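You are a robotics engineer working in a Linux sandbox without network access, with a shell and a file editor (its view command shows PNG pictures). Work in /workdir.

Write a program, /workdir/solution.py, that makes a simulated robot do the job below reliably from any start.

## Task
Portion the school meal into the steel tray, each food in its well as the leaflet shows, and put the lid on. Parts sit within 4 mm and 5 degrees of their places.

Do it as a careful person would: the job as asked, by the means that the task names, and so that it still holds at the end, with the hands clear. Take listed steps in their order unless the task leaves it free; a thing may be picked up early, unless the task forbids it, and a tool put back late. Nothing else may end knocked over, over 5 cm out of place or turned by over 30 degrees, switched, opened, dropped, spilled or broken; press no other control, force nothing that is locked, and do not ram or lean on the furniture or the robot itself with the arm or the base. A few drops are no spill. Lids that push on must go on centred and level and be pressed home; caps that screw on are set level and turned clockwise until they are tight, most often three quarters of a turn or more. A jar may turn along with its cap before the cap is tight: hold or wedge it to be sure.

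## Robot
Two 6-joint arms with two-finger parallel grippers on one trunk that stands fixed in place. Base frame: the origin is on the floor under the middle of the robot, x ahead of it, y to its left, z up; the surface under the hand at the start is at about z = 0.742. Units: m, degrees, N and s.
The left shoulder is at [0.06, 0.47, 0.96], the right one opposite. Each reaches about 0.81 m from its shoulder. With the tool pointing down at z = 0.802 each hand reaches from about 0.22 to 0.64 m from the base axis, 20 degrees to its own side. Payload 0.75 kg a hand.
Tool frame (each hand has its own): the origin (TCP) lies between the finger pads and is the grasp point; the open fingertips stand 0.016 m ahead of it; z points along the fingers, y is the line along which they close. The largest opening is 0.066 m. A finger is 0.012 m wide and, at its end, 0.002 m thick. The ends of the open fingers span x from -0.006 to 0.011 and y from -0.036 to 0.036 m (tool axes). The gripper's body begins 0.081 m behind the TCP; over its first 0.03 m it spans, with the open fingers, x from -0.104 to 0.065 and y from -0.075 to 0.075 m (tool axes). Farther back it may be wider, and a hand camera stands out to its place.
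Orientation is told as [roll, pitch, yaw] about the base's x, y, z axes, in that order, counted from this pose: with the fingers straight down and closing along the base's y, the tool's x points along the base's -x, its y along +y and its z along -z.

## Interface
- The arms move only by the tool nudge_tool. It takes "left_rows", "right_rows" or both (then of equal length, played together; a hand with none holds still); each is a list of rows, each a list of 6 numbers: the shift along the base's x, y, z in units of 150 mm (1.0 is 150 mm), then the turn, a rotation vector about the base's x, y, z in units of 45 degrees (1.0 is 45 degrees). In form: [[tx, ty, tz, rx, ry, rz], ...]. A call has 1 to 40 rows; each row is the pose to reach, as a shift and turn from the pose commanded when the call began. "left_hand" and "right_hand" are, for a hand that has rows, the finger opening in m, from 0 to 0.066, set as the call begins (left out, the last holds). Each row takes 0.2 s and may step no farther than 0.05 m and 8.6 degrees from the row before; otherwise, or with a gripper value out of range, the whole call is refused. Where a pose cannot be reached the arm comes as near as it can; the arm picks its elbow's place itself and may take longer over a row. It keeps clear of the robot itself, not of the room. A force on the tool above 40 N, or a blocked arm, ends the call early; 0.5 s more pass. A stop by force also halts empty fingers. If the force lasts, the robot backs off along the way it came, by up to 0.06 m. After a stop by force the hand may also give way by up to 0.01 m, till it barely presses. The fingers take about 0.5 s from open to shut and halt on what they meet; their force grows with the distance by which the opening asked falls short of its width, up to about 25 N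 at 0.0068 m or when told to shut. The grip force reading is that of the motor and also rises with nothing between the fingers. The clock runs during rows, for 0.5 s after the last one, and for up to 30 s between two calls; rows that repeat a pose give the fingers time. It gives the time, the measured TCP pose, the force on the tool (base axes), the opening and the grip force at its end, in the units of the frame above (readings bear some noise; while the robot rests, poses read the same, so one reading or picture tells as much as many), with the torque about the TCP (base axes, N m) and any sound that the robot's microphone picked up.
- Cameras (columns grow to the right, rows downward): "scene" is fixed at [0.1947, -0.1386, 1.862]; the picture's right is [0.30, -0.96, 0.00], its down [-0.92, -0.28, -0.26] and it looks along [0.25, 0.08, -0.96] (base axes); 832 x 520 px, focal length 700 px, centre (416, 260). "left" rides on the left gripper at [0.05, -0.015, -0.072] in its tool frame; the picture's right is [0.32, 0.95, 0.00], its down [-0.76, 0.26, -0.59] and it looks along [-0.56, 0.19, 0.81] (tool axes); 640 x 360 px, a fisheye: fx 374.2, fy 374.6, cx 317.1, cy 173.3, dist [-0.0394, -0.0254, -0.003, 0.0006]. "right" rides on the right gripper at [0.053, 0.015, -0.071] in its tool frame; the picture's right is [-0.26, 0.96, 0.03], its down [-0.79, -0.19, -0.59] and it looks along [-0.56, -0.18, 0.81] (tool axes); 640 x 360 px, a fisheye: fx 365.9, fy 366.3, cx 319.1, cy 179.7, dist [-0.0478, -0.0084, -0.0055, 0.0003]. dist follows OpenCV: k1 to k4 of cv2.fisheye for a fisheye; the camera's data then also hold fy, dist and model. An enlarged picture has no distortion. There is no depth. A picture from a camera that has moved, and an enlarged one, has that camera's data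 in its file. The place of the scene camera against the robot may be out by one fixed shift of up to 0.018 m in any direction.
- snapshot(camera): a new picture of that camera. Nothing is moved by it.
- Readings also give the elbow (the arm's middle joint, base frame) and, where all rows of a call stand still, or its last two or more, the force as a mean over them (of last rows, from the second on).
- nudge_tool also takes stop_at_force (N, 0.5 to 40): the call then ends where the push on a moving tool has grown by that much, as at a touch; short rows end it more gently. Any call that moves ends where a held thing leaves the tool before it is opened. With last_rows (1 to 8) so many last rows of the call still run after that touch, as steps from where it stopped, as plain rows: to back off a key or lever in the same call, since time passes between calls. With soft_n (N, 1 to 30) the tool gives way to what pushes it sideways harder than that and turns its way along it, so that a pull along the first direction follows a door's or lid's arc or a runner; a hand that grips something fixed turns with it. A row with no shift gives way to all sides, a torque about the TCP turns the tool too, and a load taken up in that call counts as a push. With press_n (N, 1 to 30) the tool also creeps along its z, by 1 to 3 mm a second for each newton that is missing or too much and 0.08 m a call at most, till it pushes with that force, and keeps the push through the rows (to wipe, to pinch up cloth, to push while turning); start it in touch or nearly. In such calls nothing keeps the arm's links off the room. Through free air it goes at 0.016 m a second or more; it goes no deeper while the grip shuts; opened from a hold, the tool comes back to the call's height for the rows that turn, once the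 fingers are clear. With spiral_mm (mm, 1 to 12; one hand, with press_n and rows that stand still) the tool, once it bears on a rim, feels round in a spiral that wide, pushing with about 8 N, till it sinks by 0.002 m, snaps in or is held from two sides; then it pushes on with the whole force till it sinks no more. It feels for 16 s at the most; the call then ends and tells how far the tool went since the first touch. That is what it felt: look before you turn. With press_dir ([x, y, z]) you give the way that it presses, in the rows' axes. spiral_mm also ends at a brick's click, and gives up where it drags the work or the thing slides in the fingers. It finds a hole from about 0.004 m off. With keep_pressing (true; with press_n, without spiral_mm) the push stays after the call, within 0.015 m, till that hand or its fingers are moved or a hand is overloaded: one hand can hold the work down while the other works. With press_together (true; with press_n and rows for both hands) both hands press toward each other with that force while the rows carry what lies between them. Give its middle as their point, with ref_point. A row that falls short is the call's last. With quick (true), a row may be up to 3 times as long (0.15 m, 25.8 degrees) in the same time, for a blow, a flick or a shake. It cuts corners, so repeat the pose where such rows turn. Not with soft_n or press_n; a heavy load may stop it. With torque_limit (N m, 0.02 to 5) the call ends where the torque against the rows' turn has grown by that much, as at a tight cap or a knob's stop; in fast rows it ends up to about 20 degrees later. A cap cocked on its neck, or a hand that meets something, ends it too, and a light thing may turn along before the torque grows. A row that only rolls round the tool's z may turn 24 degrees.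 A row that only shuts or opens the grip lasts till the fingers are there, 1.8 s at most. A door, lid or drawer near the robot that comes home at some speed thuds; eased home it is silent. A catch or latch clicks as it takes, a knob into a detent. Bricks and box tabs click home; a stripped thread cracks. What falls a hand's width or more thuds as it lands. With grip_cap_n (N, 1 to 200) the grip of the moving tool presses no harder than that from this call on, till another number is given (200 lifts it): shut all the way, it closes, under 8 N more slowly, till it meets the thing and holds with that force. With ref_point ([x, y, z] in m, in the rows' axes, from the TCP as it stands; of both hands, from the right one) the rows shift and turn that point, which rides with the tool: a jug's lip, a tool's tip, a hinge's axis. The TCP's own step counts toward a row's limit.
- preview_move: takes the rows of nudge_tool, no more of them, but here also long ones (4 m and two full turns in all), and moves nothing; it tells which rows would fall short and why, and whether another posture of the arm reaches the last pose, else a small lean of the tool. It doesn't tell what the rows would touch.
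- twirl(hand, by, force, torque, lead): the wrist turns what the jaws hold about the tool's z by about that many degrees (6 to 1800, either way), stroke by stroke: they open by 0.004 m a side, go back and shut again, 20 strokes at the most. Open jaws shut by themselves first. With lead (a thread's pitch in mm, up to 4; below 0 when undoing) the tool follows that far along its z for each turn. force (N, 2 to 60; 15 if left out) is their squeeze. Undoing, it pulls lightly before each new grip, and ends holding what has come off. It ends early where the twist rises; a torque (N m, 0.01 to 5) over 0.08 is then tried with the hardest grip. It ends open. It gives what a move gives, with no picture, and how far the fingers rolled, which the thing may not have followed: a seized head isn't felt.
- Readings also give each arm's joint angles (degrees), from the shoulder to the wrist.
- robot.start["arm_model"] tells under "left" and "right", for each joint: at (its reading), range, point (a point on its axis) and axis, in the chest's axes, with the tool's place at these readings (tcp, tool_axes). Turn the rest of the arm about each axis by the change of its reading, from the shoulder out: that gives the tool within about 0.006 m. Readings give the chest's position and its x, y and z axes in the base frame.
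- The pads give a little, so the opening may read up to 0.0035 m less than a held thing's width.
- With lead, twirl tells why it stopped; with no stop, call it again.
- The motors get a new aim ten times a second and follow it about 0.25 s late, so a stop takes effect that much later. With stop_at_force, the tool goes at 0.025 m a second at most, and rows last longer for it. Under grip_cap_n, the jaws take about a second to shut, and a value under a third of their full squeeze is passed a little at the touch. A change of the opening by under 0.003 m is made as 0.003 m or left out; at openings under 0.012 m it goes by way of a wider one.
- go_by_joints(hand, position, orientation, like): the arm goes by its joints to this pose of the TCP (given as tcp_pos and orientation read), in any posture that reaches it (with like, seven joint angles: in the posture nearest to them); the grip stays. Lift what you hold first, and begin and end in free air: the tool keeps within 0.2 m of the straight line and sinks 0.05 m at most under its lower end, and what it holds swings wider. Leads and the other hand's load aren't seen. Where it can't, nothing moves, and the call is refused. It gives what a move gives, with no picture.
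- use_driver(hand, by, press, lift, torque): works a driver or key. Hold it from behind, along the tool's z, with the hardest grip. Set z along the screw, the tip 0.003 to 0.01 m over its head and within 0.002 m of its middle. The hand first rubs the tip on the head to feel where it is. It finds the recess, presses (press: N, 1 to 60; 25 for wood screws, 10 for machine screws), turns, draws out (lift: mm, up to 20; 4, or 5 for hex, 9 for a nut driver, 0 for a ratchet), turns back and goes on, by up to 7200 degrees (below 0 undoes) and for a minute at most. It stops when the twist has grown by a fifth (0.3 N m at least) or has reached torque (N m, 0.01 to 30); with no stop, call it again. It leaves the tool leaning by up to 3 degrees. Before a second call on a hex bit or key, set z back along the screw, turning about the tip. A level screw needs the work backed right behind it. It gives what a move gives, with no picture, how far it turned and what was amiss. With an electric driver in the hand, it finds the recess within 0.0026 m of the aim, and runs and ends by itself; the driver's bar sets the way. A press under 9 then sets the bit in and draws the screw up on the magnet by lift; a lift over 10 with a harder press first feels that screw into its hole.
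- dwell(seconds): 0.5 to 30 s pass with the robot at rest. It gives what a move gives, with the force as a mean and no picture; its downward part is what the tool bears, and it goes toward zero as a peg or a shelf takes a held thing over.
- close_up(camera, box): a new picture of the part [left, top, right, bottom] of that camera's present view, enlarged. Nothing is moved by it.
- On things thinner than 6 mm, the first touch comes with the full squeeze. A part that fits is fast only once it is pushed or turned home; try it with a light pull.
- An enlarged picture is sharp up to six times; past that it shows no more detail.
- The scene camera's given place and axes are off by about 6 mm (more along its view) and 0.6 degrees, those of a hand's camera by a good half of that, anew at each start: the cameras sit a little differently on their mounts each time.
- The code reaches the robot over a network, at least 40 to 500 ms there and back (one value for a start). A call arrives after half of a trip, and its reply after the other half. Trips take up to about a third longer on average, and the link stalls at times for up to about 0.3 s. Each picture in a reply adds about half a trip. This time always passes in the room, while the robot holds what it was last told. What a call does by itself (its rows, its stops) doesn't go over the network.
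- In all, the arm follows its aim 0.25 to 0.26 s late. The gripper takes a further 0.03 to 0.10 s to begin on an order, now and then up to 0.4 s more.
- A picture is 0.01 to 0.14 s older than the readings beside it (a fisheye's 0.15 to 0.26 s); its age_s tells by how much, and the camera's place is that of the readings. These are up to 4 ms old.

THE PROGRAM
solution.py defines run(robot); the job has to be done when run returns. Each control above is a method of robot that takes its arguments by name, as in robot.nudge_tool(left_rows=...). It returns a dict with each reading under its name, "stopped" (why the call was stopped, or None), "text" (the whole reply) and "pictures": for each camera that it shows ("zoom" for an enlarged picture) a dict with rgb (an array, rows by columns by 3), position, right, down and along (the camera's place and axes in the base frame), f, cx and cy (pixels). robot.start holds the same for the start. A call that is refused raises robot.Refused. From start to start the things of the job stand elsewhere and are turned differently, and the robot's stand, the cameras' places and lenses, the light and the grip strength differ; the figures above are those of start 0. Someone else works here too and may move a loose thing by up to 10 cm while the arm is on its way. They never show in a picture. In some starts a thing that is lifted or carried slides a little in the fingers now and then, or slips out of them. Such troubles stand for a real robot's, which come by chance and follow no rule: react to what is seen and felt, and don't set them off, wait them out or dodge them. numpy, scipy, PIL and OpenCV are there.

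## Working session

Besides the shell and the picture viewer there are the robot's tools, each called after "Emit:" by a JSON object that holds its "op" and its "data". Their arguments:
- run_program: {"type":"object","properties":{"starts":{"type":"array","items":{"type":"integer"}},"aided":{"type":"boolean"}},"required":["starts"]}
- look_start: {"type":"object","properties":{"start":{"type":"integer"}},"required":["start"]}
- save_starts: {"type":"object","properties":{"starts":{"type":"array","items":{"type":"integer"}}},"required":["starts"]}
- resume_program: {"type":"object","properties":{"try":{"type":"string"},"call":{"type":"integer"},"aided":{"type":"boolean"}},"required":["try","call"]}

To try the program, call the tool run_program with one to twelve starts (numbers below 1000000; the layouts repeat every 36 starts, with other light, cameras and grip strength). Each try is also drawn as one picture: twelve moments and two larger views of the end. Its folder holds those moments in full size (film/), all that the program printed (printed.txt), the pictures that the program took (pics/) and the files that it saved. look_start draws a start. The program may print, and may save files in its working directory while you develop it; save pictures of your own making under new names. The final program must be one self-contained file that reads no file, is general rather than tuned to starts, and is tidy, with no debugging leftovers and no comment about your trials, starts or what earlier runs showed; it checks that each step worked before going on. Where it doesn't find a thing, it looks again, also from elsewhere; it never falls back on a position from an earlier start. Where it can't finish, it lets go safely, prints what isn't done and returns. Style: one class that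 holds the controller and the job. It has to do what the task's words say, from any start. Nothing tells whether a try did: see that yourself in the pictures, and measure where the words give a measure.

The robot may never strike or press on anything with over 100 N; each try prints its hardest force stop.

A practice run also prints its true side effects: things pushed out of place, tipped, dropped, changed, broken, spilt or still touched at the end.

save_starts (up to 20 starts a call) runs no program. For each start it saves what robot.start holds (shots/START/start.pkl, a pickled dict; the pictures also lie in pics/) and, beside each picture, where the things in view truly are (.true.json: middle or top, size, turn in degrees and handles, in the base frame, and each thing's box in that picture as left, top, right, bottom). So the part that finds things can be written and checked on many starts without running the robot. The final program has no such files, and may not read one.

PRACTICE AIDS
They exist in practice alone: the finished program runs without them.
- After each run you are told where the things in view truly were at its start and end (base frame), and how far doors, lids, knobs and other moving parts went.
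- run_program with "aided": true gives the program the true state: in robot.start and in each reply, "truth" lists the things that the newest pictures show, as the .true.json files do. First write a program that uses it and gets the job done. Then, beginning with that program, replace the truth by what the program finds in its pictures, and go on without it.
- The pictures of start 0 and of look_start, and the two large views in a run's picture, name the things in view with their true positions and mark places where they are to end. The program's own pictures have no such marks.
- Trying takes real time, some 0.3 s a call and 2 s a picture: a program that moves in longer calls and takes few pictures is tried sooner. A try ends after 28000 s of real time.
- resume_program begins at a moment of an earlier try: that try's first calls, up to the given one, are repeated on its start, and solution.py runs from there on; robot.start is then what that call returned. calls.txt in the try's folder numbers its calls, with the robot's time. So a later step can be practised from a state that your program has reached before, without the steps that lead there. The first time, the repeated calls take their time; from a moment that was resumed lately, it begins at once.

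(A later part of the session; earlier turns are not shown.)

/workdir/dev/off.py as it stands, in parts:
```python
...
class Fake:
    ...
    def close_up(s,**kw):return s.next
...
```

Emit:
{"op": "resume_program", "data": {"try": "080_start900", "call": 841, "aided": true}}

```text
start 900: the program ran to its end; ended at 2247 s after 3 calls; force stops 0; side effects: none; picture: runs/083_start900/film.png
truly, at the start (base frame, m): school meal tray middle [0.436, -0.109, 0.765], turned -79.0 degrees; rice round middle [0.406, 0.309, 0.765], turned -38.0 degrees; rice round middle [0.41, 0.203, 0.765], turned 122.0 degrees; rice round middle [0.399, 0.138, 0.765], turned -16.0 degrees; tempeh block middle [0.484, 0.287, 0.755], turned 138.0 degrees; tempeh block middle [0.478, 0.216, 0.755], turned -167.0 degrees; fried drumstick middle [0.582, 0.239, 0.762], turned -34.0 degrees; corn cob piece middle [0.483, 0.148, 0.764], turned 17.0 degrees; watermelon piece middle [0.571, 0.16, 0.758], turned -85.0 degrees; school meal tray lid middle [0.431, -0.378, 0.797], turned 15.0 degrees; serving pan middle [0.49, 0.214, 0.754], turned -95.0 degrees; leaflet middle [0.762, -0.149, 0.886], turned -99.0 degrees
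truly, at the end (base frame, m): school meal tray middle [0.381, -0.06, 0.765], turned -93.0 degrees; school meal tray lid middle [0.38, -0.061, 0.789], turned 87.0 degrees
{'name': 'school meal tray', 'centre': [0.381, -0.06, 0.765], 'size': [0.209, 0.286, 0.045], 'yaw': -93.0, 'tilt': 0, 'foot_top_z': [0.742, 0.787]}
{'name': 'rice round', 'centre': [0.477, -0.105, 0.764], 'size': [0.044, 0.044, 0.037], 'yaw': -131.0, 'tilt': 0, 'foot_top_z': [0.746, 0.783]}
{'name': 'rice round', 'centre': [0.384, -0.101, 0.764], 'size': [0.044, 0.044, 0.037], 'yaw': -137.0, 'tilt': 0, 'foot_top_z': [0.746, 0.783]}
{'name': 'rice round', 'centre': [0.43, -0.104, 0.764], 'size': [0.044, 0.044, 0.037], 'yaw': -153.0, 'tilt': 0, 'foot_top_z': [0.746, 0.783]}
{'name': 'tempeh block', 'centre': [0.382, -0.008, 0.754], 'size': [0.062, 0.039, 0.016], 'yaw': -4.0, 'tilt': 0, 'foot_top_z': [0.746, 0.762]}
{'name': 'tempeh block', 'centre': [0.384, -0.01, 0.77], 'size': [0.062, 0.039, 0.016], 'yaw': 178.0, 'tilt': 0, 'foot_top_z': [0.762, 0.779]}
{'name': 'fried drumstick', 'centre': [0.471, -0.014, 0.761], 'size': [0.068, 0.046, 0.03], 'yaw': -2.0, 'tilt': 0, 'foot_top_z': [0.746, 0.776]}
{'name': 'corn cob piece', 'centre': [0.297, -0.006, 0.763], 'size': [0.047, 0.045, 0.035], 'yaw': 12.0, 'tilt': 0, 'foot_top_z': [0.746, 0.781]}
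{'name': 'school meal tray lid', 'centre': [0.38, -0.061, 0.789], 'size': [0.219, 0.297, 0.015], 'yaw': 87.0, 'tilt': 0, 'foot_top_z': [0.782, 0.797]}
```

View /workdir/runs/083_start900/film.png

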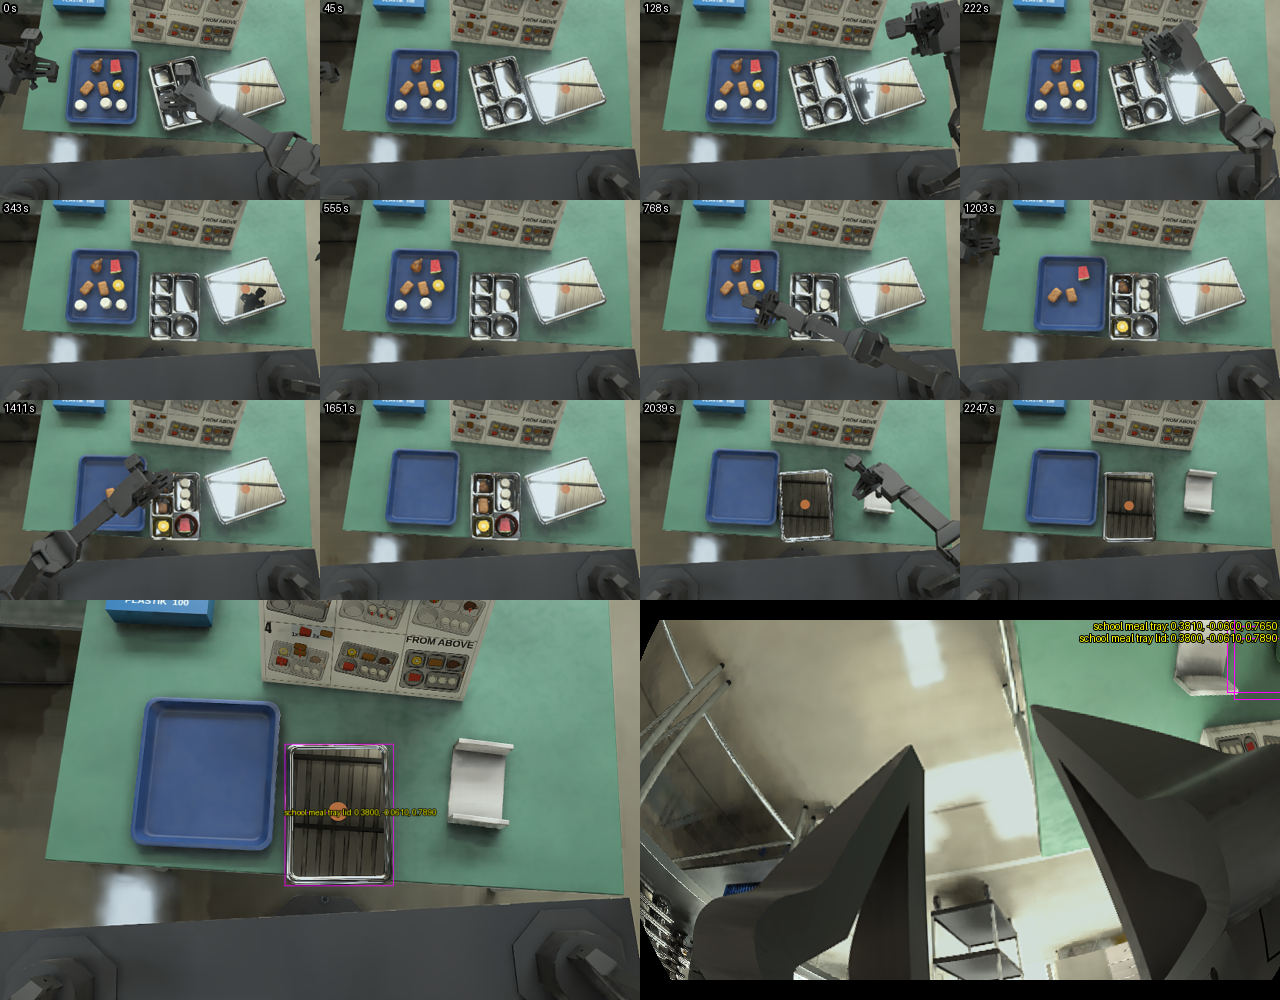

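```bash
cd /workdir; cat dev/score.py
```

```text
"""score.py runs...: last true food errors (aided logs);  score.py - : lines 'name tx ty tyaw; r x y; ...; l x y dz yaw' (mm) on stdin"""
from off import *
MENU=[('rice',51.6,-42.4,0),('rice',4.6,-42.4,0),('rice',98.2,-42.4,0),('corn',-85.8,49.4,0),('drumstick',87.8,48.6,0),('melon',-80.8,-41.7,0),('tempeh',0.5,49.5,0),('tempeh',0.5,49.5,16)]
def err(T,sc,k,x,y,yaw):
    r=inv(T)@level(x,y,0,yaw+YAW0.get(k,0))
    e=min((1e3*r[:2,3]-sc*np.array([a,b]) for kk,a,b,z in MENU if kk==k),key=norm) if k!='lid' else 1e3*r[:2,3]
    return e,wrap(yaw_of(r),PERIOD[k])*(PERIOD[k]>15)
def line(E):return ' '.join('%s%.1f%s'%(k[0],norm(e),'/%.0f'%abs(a) if PERIOD[k]>15 else '') for k,e,a in E)
ALL=[]
if sys.argv[1]=='-':
    K={k[0]:k for k in list(COLOUR)+['lid']}
    for l in sys.stdin:
        p=[x.split() for x in l.split(';')];t=list(map(float,p[0][1:]));T=level(t[0]/1e3,t[1]/1e3,0,t[2]+90)
        d=sorted(glob.glob('runs/*_start'+p[0][0]))[-1]
        sc=pickle.load(open(d+'/world.pkl','rb'))['tray'].scale if os.path.exists(d+'/world.pkl') else [x for g in glob.glob('shots/%d/pics/*.true.json'%(int(p[0][0])%36)) for x in __import__('json').load(open(g))['things'] if x['name']==NAMES['tray']][0]['size'][1]/.285
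        E=[(K[q[0]],*err(T,sc,K[q[0]],float(q[1])/1e3,float(q[2])/1e3,float((q+[0])[3]))) for q in p[1:]];ALL+=E
        print(p[0][0],'sc%.3f'%sc,line(E),*[(k[0]+str(e.round(1))) for k,e,a in E if norm(e)>2.2])
else:
  for d in sys.argv[1:]:
    R={}
    for n,kw,r in slim(d)['log']:
        if isinstance(r,str):continue
        t=[x for x in r['truth'] if x['name']==NAMES['tray']]
        if not t:continue
        T=true_pose('tray',t[0]);sc=t[0]['size'][1]/.285
        for k in list(COLOUR)+['lid']:
            c=[x for x in r['truth'] if x['name']==NAMES[k]]
            if len(c)==max(1,sum(kk==k for kk,*_ in MENU)):R[k]=[(k,*err(T,sc,k,*x['centre'][:2],x['yaw'])) for x in c]
    E=sum(R.values(),[]);ALL+=E;print(d[5:],line(E))
for k in COLOUR:
    A=np.array([[*e,a] for kk,e,a in ALL if kk==k and norm(e)<10]);print(k,len(A),A.mean(0).round(1),A.std(0).round(1))
```

```bash
cd /workdir && cat > solution.py <<'E'
def run(robot):
    seen = {}
    replies = [robot.snapshot(camera='scene')]
    lid = [t for t in replies[0]['truth'] if t['name'].endswith('lid')]
    print(lid[0].keys() if lid else None)
    for box in ([300, 150, 600, 400], [350, 250, 530, 400], [200, 100, 700, 500], [400, 280, 520, 380], [300, 200, 500, 350]):
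        replies.append(robot.close_up(camera='scene', box=box))
    for r in replies:
        for t in r.get('truth', []):
            seen[f"{t['name']} {t['centre']} {t['yaw']}"] = 1
    for line in seen:
        print(line)
E
```

```text
(no output)
```

Emit:
{"op": "resume_program", "data": {"try": "080_start900", "call": 841, "aided": true}}

```text
start 900: the program ran to its end; ended at 2247 s after 6 calls; force stops 0; side effects: none; picture: runs/084_start900/film.png
truly, at the start (base frame, m): school meal tray middle [0.436, -0.109, 0.765], turned -79.0 degrees; rice round middle [0.406, 0.309, 0.765], turned -38.0 degrees; rice round middle [0.41, 0.203, 0.765], turned 122.0 degrees; rice round middle [0.399, 0.138, 0.765], turned -16.0 degrees; tempeh block middle [0.484, 0.287, 0.755], turned 138.0 degrees; tempeh block middle [0.478, 0.216, 0.755], turned -167.0 degrees; fried drumstick middle [0.582, 0.239, 0.762], turned -34.0 degrees; corn cob piece middle [0.483, 0.148, 0.764], turned 17.0 degrees; watermelon piece middle [0.571, 0.16, 0.758], turned -85.0 degrees; school meal tray lid middle [0.431, -0.378, 0.797], turned 15.0 degrees; serving pan middle [0.49, 0.214, 0.754], turned -95.0 degrees; leaflet middle [0.762, -0.149, 0.886], turned -99.0 degrees
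truly, at the end (base frame, m): school meal tray middle [0.381, -0.06, 0.765], turned -93.0 degrees; school meal tray lid middle [0.38, -0.061, 0.789], turned 87.0 degrees
dict_keys(['name', 'centre', 'size', 'yaw', 'tilt', 'foot_top_z'])
school meal tray [0.381, -0.06, 0.765] -93.0
school meal tray lid [0.38, -0.061, 0.789] 87.0
```

```bash
cd /workdir && cat > solution.py <<'E'
def run(robot):
    seen = {}
    def note():
        for camera in ('left', 'right'):
            for t in robot.snapshot(camera=camera).get('truth', []):
                seen[f"{t['name']} {t['centre']} {t['yaw']}"] = 1
    note()
    for axis in (3, 4, 5):
        for sign in (1, -1, -1, 1):
            row = [0] * 6
            row[axis] = 0.15 * sign
            robot.nudge_tool(left_rows=[row], right_rows=[row])
            note()
    for line in seen:
        print(line)
E
```

```text
(no output)
```

Emit:
{"op": "resume_program", "data": {"try": "080_start900", "call": 841, "aided": true}}

```text
start 900: the program ran to its end; ended at 2259 s after 38 calls; force stops 0; side effects: none; picture: runs/085_start900/film.png
truly, at the start (base frame, m): school meal tray middle [0.436, -0.109, 0.765], turned -79.0 degrees; rice round middle [0.406, 0.309, 0.765], turned -38.0 degrees; rice round middle [0.41, 0.203, 0.765], turned 122.0 degrees; rice round middle [0.399, 0.138, 0.765], turned -16.0 degrees; tempeh block middle [0.484, 0.287, 0.755], turned 138.0 degrees; tempeh block middle [0.478, 0.216, 0.755], turned -167.0 degrees; fried drumstick middle [0.582, 0.239, 0.762], turned -34.0 degrees; corn cob piece middle [0.483, 0.148, 0.764], turned 17.0 degrees; watermelon piece middle [0.571, 0.16, 0.758], turned -85.0 degrees; school meal tray lid middle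 [0.431, -0.378, 0.797], turned 15.0 degrees; serving pan middle [0.49, 0.214, 0.754], turned -95.0 degrees; leaflet middle [0.762, -0.149, 0.886], turned -99.0 degrees
truly, at the end (base frame, m): school meal tray middle [0.381, -0.06, 0.765], turned -93.0 degrees; school meal tray lid middle [0.38, -0.061, 0.789], turned 87.0 degrees
school meal tray [0.381, -0.06, 0.765] -93.0
school meal tray lid [0.38, -0.061, 0.789] 87.0
```

```bash
cd /workdir && cat > solution.py <<'E'
def run(robot):
    seen = {}
    for camera in ('scene', 'left', 'right'):
        for t in robot.snapshot(camera=camera).get('truth', []):
            seen[f"{t['name']} {t['centre']} {t['yaw']}"] = 1
    for line in seen:
        print(line)
E
awk '$2>1640 && $2<2050' runs/080_start900/calls.txt | awk 'NR%6==0' | head -40
```

```text
665 1682.8 s nudge_tool
671 1696.5 s nudge_tool
677 1730.5 s nudge_tool
683 1755.4 s close_up
689 1784.1 s close_up
695 1814.2 s close_up
701 1842.5 s nudge_tool
707 1851.0 s close_up
713 1864.3 s nudge_tool
719 1883.7 s nudge_tool
725 1909.8 s nudge_tool
731 1929.0 s close_up
737 1944.8 s close_up
743 1954.9 s close_up
749 1969.2 s nudge_tool
755 1987.1 s nudge_tool
761 2013.0 s nudge_tool
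767 2043.5 s nudge_tool
```

Emit:
{"op": "resume_program", "data": {"try": "080_start900", "call": 683, "aided": true}}

```text
start 900: the program ran to its end; ended at 1756 s after 3 calls; force stops 0; side effects: none; picture: runs/086_start900/film.png
truly, at the start (base frame, m): school meal tray middle [0.436, -0.109, 0.765], turned -79.0 degrees; rice round middle [0.406, 0.309, 0.765], turned -38.0 degrees; rice round middle [0.41, 0.203, 0.765], turned 122.0 degrees; rice round middle [0.399, 0.138, 0.765], turned -16.0 degrees; tempeh block middle [0.484, 0.287, 0.755], turned 138.0 degrees; tempeh block middle [0.478, 0.216, 0.755], turned -167.0 degrees; fried drumstick middle [0.582, 0.239, 0.762], turned -34.0 degrees; corn cob piece middle [0.483, 0.148, 0.764], turned 17.0 degrees; watermelon piece middle [0.571, 0.16, 0.758], turned -85.0 degrees; school meal tray lid middle [0.431, -0.378, 0.797], turned 15.0 degrees; serving pan middle [0.49, 0.214, 0.754], turned -95.0 degrees; leaflet middle [0.762, -0.149, 0.886], turned -99.0 degrees
truly, at the end (base frame, m): school meal tray middle [0.381, -0.055, 0.765], turned -94.0 degrees; rice round middle [0.476, -0.102, 0.764], turned -132.0 degrees; rice round middle [0.384, -0.097, 0.764], turned -138.0 degrees; rice round middle [0.43, -0.1, 0.764], turned -154.0 degrees; tempeh block middle [0.383, -0.004, 0.754], turned -5.0 degrees; tempeh block middle [0.385, -0.006, 0.77], turned 177.0 degrees; fried drumstick middle [0.472, -0.011, 0.761], turned -3.0 degrees; corn cob piece middle [0.298, 0.0, 0.763], turned 11.0 degrees; watermelon piece middle [0.298, -0.09, 0.757], turned -93.0 degrees; school meal tray lid middle [0.431, -0.378, 0.797], turned 15.0 degrees
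school meal tray [0.381, -0.055, 0.765] -94.0
rice round [0.476, -0.102, 0.764] -132.0
rice round [0.384, -0.097, 0.764] -138.0
rice round [0.43, -0.1, 0.764] -154.0
tempeh block [0.383, -0.004, 0.754] -5.0
tempeh block [0.385, -0.006, 0.77] 177.0
fried drumstick [0.472, -0.011, 0.761] -3.0
corn cob piece [0.298, 0.0, 0.763] 11.0
watermelon piece [0.298, -0.09, 0.757] -93.0
school meal tray lid [0.431, -0.378, 0.797] 15.0
```

```bash
cd /workdir && ./f.sh && cd dev && printf '900 381 -55 -94; r 476 -102; r 384 -97; r 430 -100; t 383 -4 -5; t 385 -6 177; d 472 -11 -3; c 298 0; m 298 -90 -93\n900 381 -60 -93; r 477 -105; r 384 -101; r 430 -104; t 382 -8 -4; t 384 -10 178; d 471 -14 -2; c 297 -6; l 380 -61 87\n' | python score.py - 2>&1 | head -3; cat ../src/e_job.py | sed -n 1,50p
```

```text
900 sc1.004 r2.3 r1.6 r1.1 t2.5/1 t0.5/1 d1.5/1 c0.7 m1.4/1 r[-0.5  2.3] t[-2.1  1.3]
900 sc1.004 r2.7 r1.8 r1.3 t3.2/1 t0.4/1 d2.0/1 c0.6 l1.4/0 r[-0.3  2.6] t[-2.2  2.3]
rice 6 [0.1 1.6 0. ] [0.7 0.7 0. ]

    # ------------------------------------------------------------------------- keeping track

    def chart(self, *left_out):
        """Maps all things but these."""
        things = [self.pan, self.tray] + sorted(self.foods + [self.lid], key=lambda t: t.pose[2, 3])
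        chart = relief(self.ground.min(), [thing for thing in things if thing not in left_out])
        self.charts = [grown(np.maximum(chart, self.ground), margin) for margin in MARGINS]
        self.skyline = np.maximum(grown(chart, 18), grown(self.ground, -8))

    def find_vessels(self, views, table=None):
        """Finds lid, tray and pan anywhere on a table of that height, if known, and maps it."""
        (x, y, z), half = WORK_AREA
        middle, unsure = np.array([x, y, table or z]), 0 if table else 0.01
        lid = locate('lid', [1], views, middle + [0, 0, LID_FOOT], half, (unsure + 0.002, 0.03))
        pan = locate('pan', [0.95, 1.04], views, middle, half, (unsure, 0.04))
        tray = lid and locate('tray', [lid.scale], views, middle, half, (unsure, 0.02), [lid])
        if not (tray and pan):
            raise RuntimeError('tray, lid and pan were not all found')
        self.lid, self.pan, self.tray = lid, pan, tray
        self.table_top, self.ground = map_table(views, tray.pose[2, 3], [tray, pan, lid])
        self.chart()
        self.say('vessels', *[x for t in (tray, pan, lid) for x in (t.pose[2, 3], t.scale)]) #DEV

    def relocate(self, vessel, pose):
        """Notes a vessel's new pose; the food in it has gone along."""
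        spin = yaw_of(inv(vessel.pose) @ pose)
        pose = pose @ turn('z', wrap(spin, PERIOD[vessel.kind]) - spin)
        for food in self.foods:
            if vessel is not self.lid and lies_in(food, vessel):
                food.pose = pose @ inv(vessel.pose) @ food.pose
        vessel.pose = pose
        self.chart()

    def ease(self):
        """A factor by which tests ease with each mishap, lest a poor view should halt the job."""
        return 1 + len(self.mishaps) / 4

    def confirm(self, vessel, views=None, hidden_by=(), slack=0.0):
        """Makes sure that a vessel has not been moved; gives its pose as the pictures show it."""
        views = views or [self.look('scene', middle_of(vessel), 0.21)]
        seen = fit(vessel, views, (0.004, 0.004, 0.002, 0, 0, 1.5, 0), 0.008,
                   [*hidden_by, self.lid] if vessel is self.tray else hidden_by)
        self.note(vessel, seen, views) #DEV
        moved = norm((body(seen) - body(vessel))[:, :2], axis=1).mean()
        allowed = (slack + {'tray': 0.005, 'lid': 0.006, 'pan': 0.014}[vessel.kind]) * self.ease()
        if seen.seen > 0.15 and (seen.match < 0.3 + 0.2 / self.ease() or moved > allowed):
            raise RuntimeError(f'the {vessel.kind} is no longer where it was')
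        return seen.pose
```

```bash
cd /workdir && for f in runs/0[4-7]*_start*/say.txt; do v=$(grep -m2 'vessels' $f | tail -1); t=$(grep -m1 -E '(^| )tray [0-9]' $f); [ -n "$v" ] && echo "$(dirname $f | cut -c6-) $v | $t"; done | tail -45; grep -n "scale" src/g_lid.py src/h_run.py src/f_slide.py
```

```text
040_start316 58 vessels 0.7414 0.9599 0.7414 1.0837 0.7885 0.9608 | 58 tray 0.7414 0.9621 0.786 0.9614
040_start318 58 vessels 0.7397 0.9947 0.7397 0.9595 0.7898 0.9933 | 58 tray 0.7397 0.9963 0.8481 1.0
042_start12 58 vessels 0.7289 1.038 0.7289 0.9344 0.7807 1.0369 | 58 tray 0.7289 1.0378 0.7448 1.0386
042_start2 58 vessels 0.7449 0.9589 0.7449 1.0645 0.7915 0.9605 | 58 tray 0.7449 0.958 0.6884 0.9614
042_start27 58 vessels 0.7451 1.0082 0.7451 0.9396 0.7955 1.004 | 58 tray 0.7451 1.0077 0.7079 1.007
042_start299 58 vessels 0.7393 0.9923 0.7393 1.0006 0.7871 0.9958 | 58 tray 0.7393 0.9938 0.8444 0.9965
042_start35 58 vessels 0.7369 0.9846 0.7369 0.9679 0.7858 0.9814 | 58 tray 0.7369 0.9842 0.9224 0.986
042_start400 60 vessels 0.7423 0.9961 0.7423 1.0089 0.7903 0.9986 | 60 tray 0.7423 0.9965 0.7752 1.0035
043_start2 59 vessels 0.7439 0.9595 0.7439 1.066 0.7916 0.9595 | 59 tray 0.7439 0.9591 0.6933 0.9614
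043_start507 58 vessels 0.7384 0.9607 0.7384 1.0292 0.7851 0.9611 | 58 tray 0.7384 0.9605 0.8364 0.9614
043_start510 59 vessels 0.7299 0.9698 0.7299 0.9656 0.7766 0.9695 | 59 tray 0.7299 0.9685 0.8477 0.9719
043_start512 58 vessels 0.7352 0.9721 0.7352 0.9447 0.7835 0.9713 | 58 tray 0.7352 0.9742 0.8769 0.9754
043_start514 58 vessels 0.7325 0.9993 0.7325 1.0342 0.7804 0.9975 | 58 tray 0.7325 1.0009 0.7412 1.0
043_start522 58 vessels 0.7254 1.0101 0.7254 0.9732 0.7751 1.01 | 58 tray 0.7254 1.0096 0.7066 1.0105
044_start523 59 vessels 0.7461 0.9889 0.7461 1.0252 0.7941 0.9884 | 59 tray 0.7461 0.9872 0.7735 0.9895
044_start524 58 vessels 0.7437 1.0004 0.7437 0.9503 0.7931 1.0023 | 58 tray 0.7437 1.0001 0.8402 1.0
044_start526 58 vessels 0.748 1.0102 0.748 0.9416 0.7971 1.0114 | 58 tray 0.748 1.0097 0.8146 1.0105
044_start527 58 vessels 0.7332 0.9589 0.7332 1.0685 0.7801 0.9556 | 58 tray 0.7332 0.9588 0.8943 0.9614
044_start528 61 vessels 0.7333 0.9998 0.7333 0.9835 0.7836 0.9958 | 61 tray 0.7333 1.002 0.7679 1.0
044_start535 100 TROUBLE RuntimeError('tray, lid and pan were not all found') [('set_up', 1870), ('find_vessels', 1172)] | 
045_start535 58 vessels 0.7408 1.0141 0.7408 0.9455 0.7905 1.0116 | 58 tray 0.7408 1.0152 0.829 1.0175
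045_start536 58 vessels 0.7416 1.0024 0.7416 1.0099 0.7904 1.0028 | 58 tray 0.7416 1.0016 0.8594 1.0035
045_start537 58 vessels 0.7436 0.9826 0.7436 1.0879 0.7922 0.9838 | 58 tray 0.7436 0.9841 0.881 0.986
045_start538 58 vessels 0.7387 0.9561 0.7387 1.0025 0.7838 0.96 | 58 tray 0.7387 0.9569 0.8564 0.9614
045_start540 58 vessels 0.7384 1.005 0.7384 1.0403 0.7904 1.0021 | 58 tray 0.7384 1.0051 0.8127 1.0035
045_start545 56 vessels 0.7448 1.0319 0.7448 1.0616 0.7942 1.0328 | 56 tray 0.7448 1.0349 0.7672 1.0351
050_start576 58 vessels 0.7407 1.0001 0.7407 1.0386 0.792 1.0047 | 58 tray 0.7407 1.0022 0.7525 1.0035
050_start577 58 vessels 0.7335 0.9808 0.7335 1.0227 0.7812 0.9811 | 58 tray 0.7335 0.9802 0.7513 0.9825
050_start581 56 vessels 0.7458 1.0341 0.7458 1.058 0.7937 1.0306 | 56 tray 0.7458 1.0335 0.7736 1.0351
050_start597 58 vessels 0.7446 0.9814 0.7446 0.9912 0.792 0.9861 | 58 tray 0.7446 0.9819 0.7569 0.986
050_start601 58 vessels 0.7464 0.9803 0.7464 1.0367 0.7948 0.9793 | 58 tray 0.7464 0.9829 0.7845 0.986
050_start605 58 vessels 0.7442 0.9806 0.7442 0.9866 0.7937 0.9821 | 58 tray 0.7442 0.9804 0.697 0.986
051_start577 58 vessels 0.7342 0.9817 0.7342 1.0245 0.7824 0.9821 | 58 tray 0.7342 0.9819 0.7517 0.9825
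051_start581 56 vessels 0.7449 1.0345 0.7449 1.057 0.7928 1.0321 | 56 tray 0.7449 1.0335 0.7761 1.0351
051_start612 58 vessels 0.7392 1.0044 0.7392 1.0353 0.7905 1.0016 | 58 tray 0.7392 1.0046 0.8137 1.0035
051_start620 58 vessels 0.7353 0.9746 0.7353 0.9518 0.784 0.9752 | 58 tray 0.7353 0.9759 0.7297 0.9754
051_start631 59 vessels 0.7415 0.9881 0.7415 1.0245 0.7893 0.9874 | 59 tray 0.7415 0.9868 0.8443 0.9895
051_start646 58 vessels 0.7368 0.9594 0.7368 1.0033 0.7838 0.9568 | 58 tray 0.7368 0.9592 0.8465 0.9614
052_start612 58 vessels 0.7395 1.0043 0.7395 1.0344 0.7917 1.0009 | 58 tray 0.7395 1.0043 0.8054 1.0035
052_start620 58 vessels 0.7322 0.9744 0.7322 0.949 0.7811 0.9736 | 58 tray 0.7322 0.9768 0.7068 0.9754
052_start649 58 vessels 0.7334 0.9815 0.7334 1.0218 0.7808 0.9801 | 58 tray 0.7334 0.9807 0.8735 0.9825
052_start657 58 vessels 0.7304 0.9772 0.7304 1.0021 0.7792 0.9781 | 58 tray 0.7304 0.9769 0.8348 0.9789
052_start666 58 vessels 0.7271 1.0093 0.7271 0.9697 0.7764 1.0051 | 58 tray 0.7271 1.0078 0.8389 1.0105
052_start675 58 vessels 0.7448 1.0088 0.7448 0.9392 0.7941 1.004 | 58 tray 0.7448 1.0088 0.7664 1.007
079_start864 58 vessels 0.7369 1.0039 0.7369 1.036 0.7906 1.004 | 58 tray 0.7369 1.004 0.8416 1.0035
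src/g_lid.py:6:        return self.tray.pose @ level(0, 0, (RIM - SKIRT) * self.tray.scale, np.array([0, 180]))
src/g_lid.py:28:                held = thing_at('lid', inv(holding_lid(grips[i])), 1.06 * self.lid.scale)
src/g_lid.py:87:        lid = thing_at('lid', self.pose('right') @ held.pose, held.scale)
src/g_lid.py:115:        held = self.held['right'] = thing_at('lid', inv(holding_lid(way.grip)), self.lid.scale)
src/h_run.py:12:        self.say('tray', tray.pose[2, 3], tray.scale, tray.match, self.true(tray)['size'][1] / 0.285 if self.true(tray) else 0) #DEV
src/f_slide.py:12:            paint(blocked, underside(thing_at('pan', self.pan_home, self.pan.scale), 1.03), 1)
src/f_slide.py:84:        meal = [thing_at(kind, self.place_of(course), self.tray.scale)
```

```bash
cd /workdir && grep -v '#DEV' src/g_lid.py
```

```text
    # ------------------------------------------------------------------------------- the lid

    def seats(self):
        """The two poses in which the lid sits on the tray."""
        return self.tray.pose @ level(0, 0, (RIM - SKIRT) * self.tray.scale, np.array([0, 180]))

    def lid_ways(self):
        """The ways in which the right hand can take the lid and put it on, cheapest first."""
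        grips = lid_grips(self.lid)
        taking = self.lid.pose @ np.array([[taking_lid(g, p) for p in TAKING] for g in grips])
        leaving = np.array([[leaving_lid(g, p) for p in LEAVING] for g in grips])
        self.chart(self.lid)
        paint(self.skyline, underside(self.lid, 1.12), int(1000 * body(self.lid)[:, 2].max()))
        for chart in self.charts:  # what dips into a well would drag the tray along
            paint(chart, underside(self.tray, 0.95), int(1000 * body(self.tray)[:, 2].max()))
        costs = [self.sequence_costs(taking, flipped) for flipped in (False, True)]
        for chart in self.charts:
            paint(chart, underside(self.lid, 0.85), int(1000 * (self.lid.pose[2, 3] + SKIRT)))
            paint(chart, underside(self.tray, 1.08), int(self.ground.min()))
        ways = []
        for flipped, seat in product((False, True), self.seats()):
            take, leave = costs[flipped], self.sequence_costs(seat @ leaving, flipped)
            leave[:, -1] += STEEP
            for i in np.flatnonzero(np.isfinite(take.min(1) + leave.min(1))):
                first = shift(z=0.04) @ taking[i, take[i].argmin(), -1]
                last = seat @ leaving[i, leave[i].argmin(), 0]
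                held = thing_at('lid', inv(holding_lid(grips[i])), 1.06 * self.lid.scale)
                poses = self.raised(np.array([first] + between(first, last, 8)), held)
                joints = self.joints_for('right', poses, flipped)
                turning = np.abs(np.diff(joints, axis=0)).max()
                if in_range(joints).all() and turning < 36:
                    ways.append(SimpleNamespace(
                        cost=grips[i].cost + take[i].min() + leave[i].min() + turning / 4,
                        grip=grips[i], seat=seat, flipped=flipped,
                        taking=TAKING[take[i].argmin()], leaving=LEAVING[leave[i].argmin()]))
        return sorted(ways, key=lambda way: way.cost)

    def lid_cost(self):
        """How hard it is to put the lid on, given that its stand may bar some of the ways."""
        return np.mean(([way.cost for way in self.lid_ways()] + [200] * 8)[:8])

    def sequence_costs(self, poses, flipped):
        """The cost of each sequence of poses, by grip and pitch."""
        lifted = shift(z=0.05) @ poses
        joints = self.joints_for('right', np.concatenate([poses, lifted], 2), flipped)
        steady = ((np.abs(np.diff(joints, axis=2)).max((2, 3)) < 60) & in_range(joints).all(2)
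                  & (np.abs(joints[..., 4]).min(2) > 14))
        exact, lower = (self.effort('right', shift(z=-sag) @ poses, WIDE, flipped).max(2)
                        for sag in (0, 0.009))
        return np.where(steady, np.clip(lower, exact, exact + 50) + [0, 6, 22], np.inf)

    def way_under_lid(self, views):
        """Looks under the lid for a place that its stand leaves free; the hand waits there."""
        plan_middle = [*self.lid.pose[:2, 3], self.tray.pose[2, 3]]
        inward, across = np.linspace(0, BITE + 0.012, 15), np.linspace(-0.02, 0.02, 11)
        strip = np.transpose(grid(inward, across, [0]))
        ways, views, last = self.lid_ways(), [without(view, [self.lid]) for view in views], None
        if not ways:
            raise RuntimeError('the lid is out of reach')
        for _ in range(8):
            plan = plan_view(views, plan_middle, (0.2, 0.2), 0.002)
            bare = np.max([np.where(trust > 0, likeness(rgb, 'table') > 0.5, -1)
                           for rgb, trust in plan.layers], 0)
            for way in ways:
                points = carry(self.lid.pose @ way.grip.edge @ turn('z', way.grip.heading), strip)
                under = bare[tuple(((points - plan.points[0, 0])[:, :2] / plan.cell).astype(int).T)]
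                way.risk = 300 * np.mean(under == 0) + 30 * np.mean(under < 0)
            way = min(ways, key=lambda way: way.cost + way.risk - 5 * (way is last))
            if way is last:
                return way
            before = self.lid.pose @ taking_lid(way.grip, way.taking)[0]
            self.chart()
            self.travel('right', before, flipped=way.flipped, opening=WIDE)
            self.settle('right', before, 0.002)
            views.append(without(self.picture('right'), [self.lid]))
            last = way
        raise RuntimeError('no free place was found under the lid')

    def see_held_lid(self):
        """Sees by the scene camera how the lid lies in the hand.

        From low down, the steel's reflections hide all but the lid's turn and a large slip."""
        held = self.held['right']
        lid = thing_at('lid', self.pose('right') @ held.pose, held.scale)
        view = self.look('scene', middle_of(lid), 0.21)
        low = steepness(view, lid) < 0.85
        for reach in (0.015, 0.04):
            seen = fit(lid, [view], np.array([0.3, 0.3, 0.1, 60, 60, 140, 0]) * reach, reach)
            shown = seen.seen < 0.15 or seen.match > 0.3 + (0.04 if low else 0.22) / self.ease()
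            if shown and self.gap('right') > 0.002:
                hold = inv(self.pose('right')) @ seen.pose
                slip = (hold @ inv(held.pose))[:3, 3]
                held.pose = shift(*-slip) @ hold if low and norm(slip) < 0.015 else hold
                return
        raise RuntimeError('the lid has slipped')

    def carry_lid(self, goal):
        """Moves the hand that holds the lid straight on, till it is above a pose."""
        poses = np.array([self.pose('right')] + between(self.pose('right'), goal, 24))
        self.glide('right', *self.raised(poses, self.held['right']), step=0.02, hold=3)

    def fetch_lid(self, way):
        """Takes the lid and leans it on the tray's far rim; on trouble, it is put back."""
        before, _, under, bearing = self.lid.pose @ taking_lid(way.grip, way.taking)
        self.confirm(self.lid)
        self.glide('right', under, step=0.008)
        self.glide('right', bearing, step=0.005)
        self.set_fingers('right', 0, hold=7, grip_cap_n=7)
        self.set_fingers('right', 0, grip_cap_n=200)
        held = self.held['right'] = thing_at('lid', inv(holding_lid(way.grip)), self.lid.scale)
        inward = (way.seat @ way.grip.edge)[:3, 0]
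        goal = shift(*OVERSHOOT * inward) @ way.seat @ hinged(way.grip, way.leaving)
        try:
            self.glide('right', shift(z=0.04) @ bearing, step=0.006, hold=2)
            self.see_held_lid()
            self.confirm(self.tray)
            self.carry_lid(goal @ inv(held.pose))
            for _ in range(2):
                self.see_held_lid()
                self.settle('right', shift(z=0.024) @ goal @ inv(held.pose), 0.0015, 3)
            self.glide('right', goal @ inv(held.pose), step=0.004)
        except RuntimeError:
            if self.gap('right') > 0.002:
                self.carry_lid(shift(z=0.04) @ bearing)
                self.glide('right', bearing, step=0.006)
                self.held['right'] = None
                self.set_fingers('right', WIDE)
                self.glide('right', under, before, step=0.006)
            raise

    def lower_lid(self, way):
        """Draws the lid back till its skirt hooks on the far rim, and lets it off the finger."""
        outward = -(way.seat @ way.grip.edge)[:3, 0]
        seat = shift(*0.004 * outward) @ way.seat  # the tray comes along a little
        _, lowered, at_rim, clear = seat @ leaving_lid(way.grip, way.leaving)
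        paint(self.ground, underside(self.lid, 0.9), int(1000 * (self.lid.pose[2, 3] + SKIRT)))
        self.lid.pose, self.held['right'] = seat, None
        self.chart()
        self.glide('right', shift(*(OVERSHOOT + 0.012) * outward) @ self.pose('right'), step=0.003)
        self.set_fingers('right', 0.02)
        self.set_fingers('right', WIDE)
        self.settle('right', lowered, 0.002, 2, step=0.004)
        self.glide('right', at_rim, step=0.004)
        for further in (0, 0.025, 0.05):
            self.glide('right', shift(*further * outward) @ clear, step=0.004, hold=2)
            seen = fit(self.lid, [self.look('scene', middle_of(self.lid), 0.23)],
                       (0.02, 0.02, 0.002, 0, 0, 3, 0), 0.05)
            self.lid.pose = seen.pose
            if (seen.pose - seat)[:3, 3] @ outward < further + 0.022:
                break
        self.chart()

    def point_at(self, points):
        """Brings the shut right hand over the first of these points; gives its poses at them."""
        yaw, lean = grid(np.arange(0, 360, 15), np.arange(-42, 43, 6))
        poses = shift(*points.T)[:, None] @ turn('z', yaw) @ TOOL_DOWN @ turn('y', lean)
        cost = self.effort('right', shift(z=0.016) @ poses[0], 0) + (lean / 6) ** 2
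        if not np.isfinite(cost.min()):
            raise RuntimeError('the hand does not reach the lid')
        poses = poses[:, cost.argmin()]
        self.travel('right', poses[0], opening=0, grip_cap_n=200)
        self.settle('right', shift(z=0.022) @ poses[0], 0.002)
        return poses

    def press_on(self, point, force):
        """Presses straight down on the lid with about this force; tells how far it stands proud."""
        pose, = self.point_at(point[None])
        self.glide('right', pose, step=0.004)
        joints = self.joints('right')
        nudged = self.pose('right', joints + np.eye(6))
        levers = (nudged - self.pose('right'))[:, 2, 3] / np.radians(1)
        resting = joints + joint_lag(joints)[0] + self.bias['right']
        aims = forward('right', resting - np.outer(np.linspace(0, force, 5), GIVE * levers))
        self.send('right', aims, hold=2)
        height = carry(self.pose('right'), hand_points(0))[:, 2].min()
        self.send('right', aims[::-1])
        self.glide('right', shift(z=0.03) @ self.pose('right'), step=0.006)
        return height - point[2]

    def push_lid(self, side):
        """Pushes the lid in a little from one side, given in its own axes."""
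        edge = side * (half_size(self.lid) + [[0.024], [-0.004]]) - [0, 0, 0.002]
        start, end = self.point_at(carry(self.lid.pose, edge))
        self.glide('right', start, end, step=0.004)
        self.glide('right', shift(z=0.04) @ start)

    def press_lid(self):
        """Feels at its corners whether the lid sits level, and presses it home. A lid that rides on
        the rim is lowest on the side that overhangs, and is pushed in from there."""
        corners = np.array([[1, 1, 0], [-1, 1, 0], [-1, -1, 0], [1, -1, 0]])
        half = half_size(self.lid)
        for pushes in range(4):
            self.refind('right', self.lid)
            if not lies_in(self.lid, self.tray):
                raise RuntimeError('the lid is not on the tray')
            self.lid.pose[2, 3] = self.seats()[0, 2, 3]
            offset = (self.lid.pose - self.tray.pose)[:2, 3]
            self.relocate(self.tray, shift(*offset) @ self.tray.pose)
            spots = carry(self.lid.pose, corners * (half - 0.04) + [0, 0, half[2]])
            proud = np.array([self.press_on(spot, 11) for spot in spots])
            if np.ptp(proud) < 0.0025 and abs(proud.mean()) < 0.0055 + 0.001 * pushes:
                self.press_on(spots.mean(0), 25)
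                return
            lowest = np.argmin(proud + np.roll(proud, 1))
            self.push_lid((corners[lowest] + corners[lowest - 1]) / 2)
        raise RuntimeError('the lid does not sit on the tray')
```

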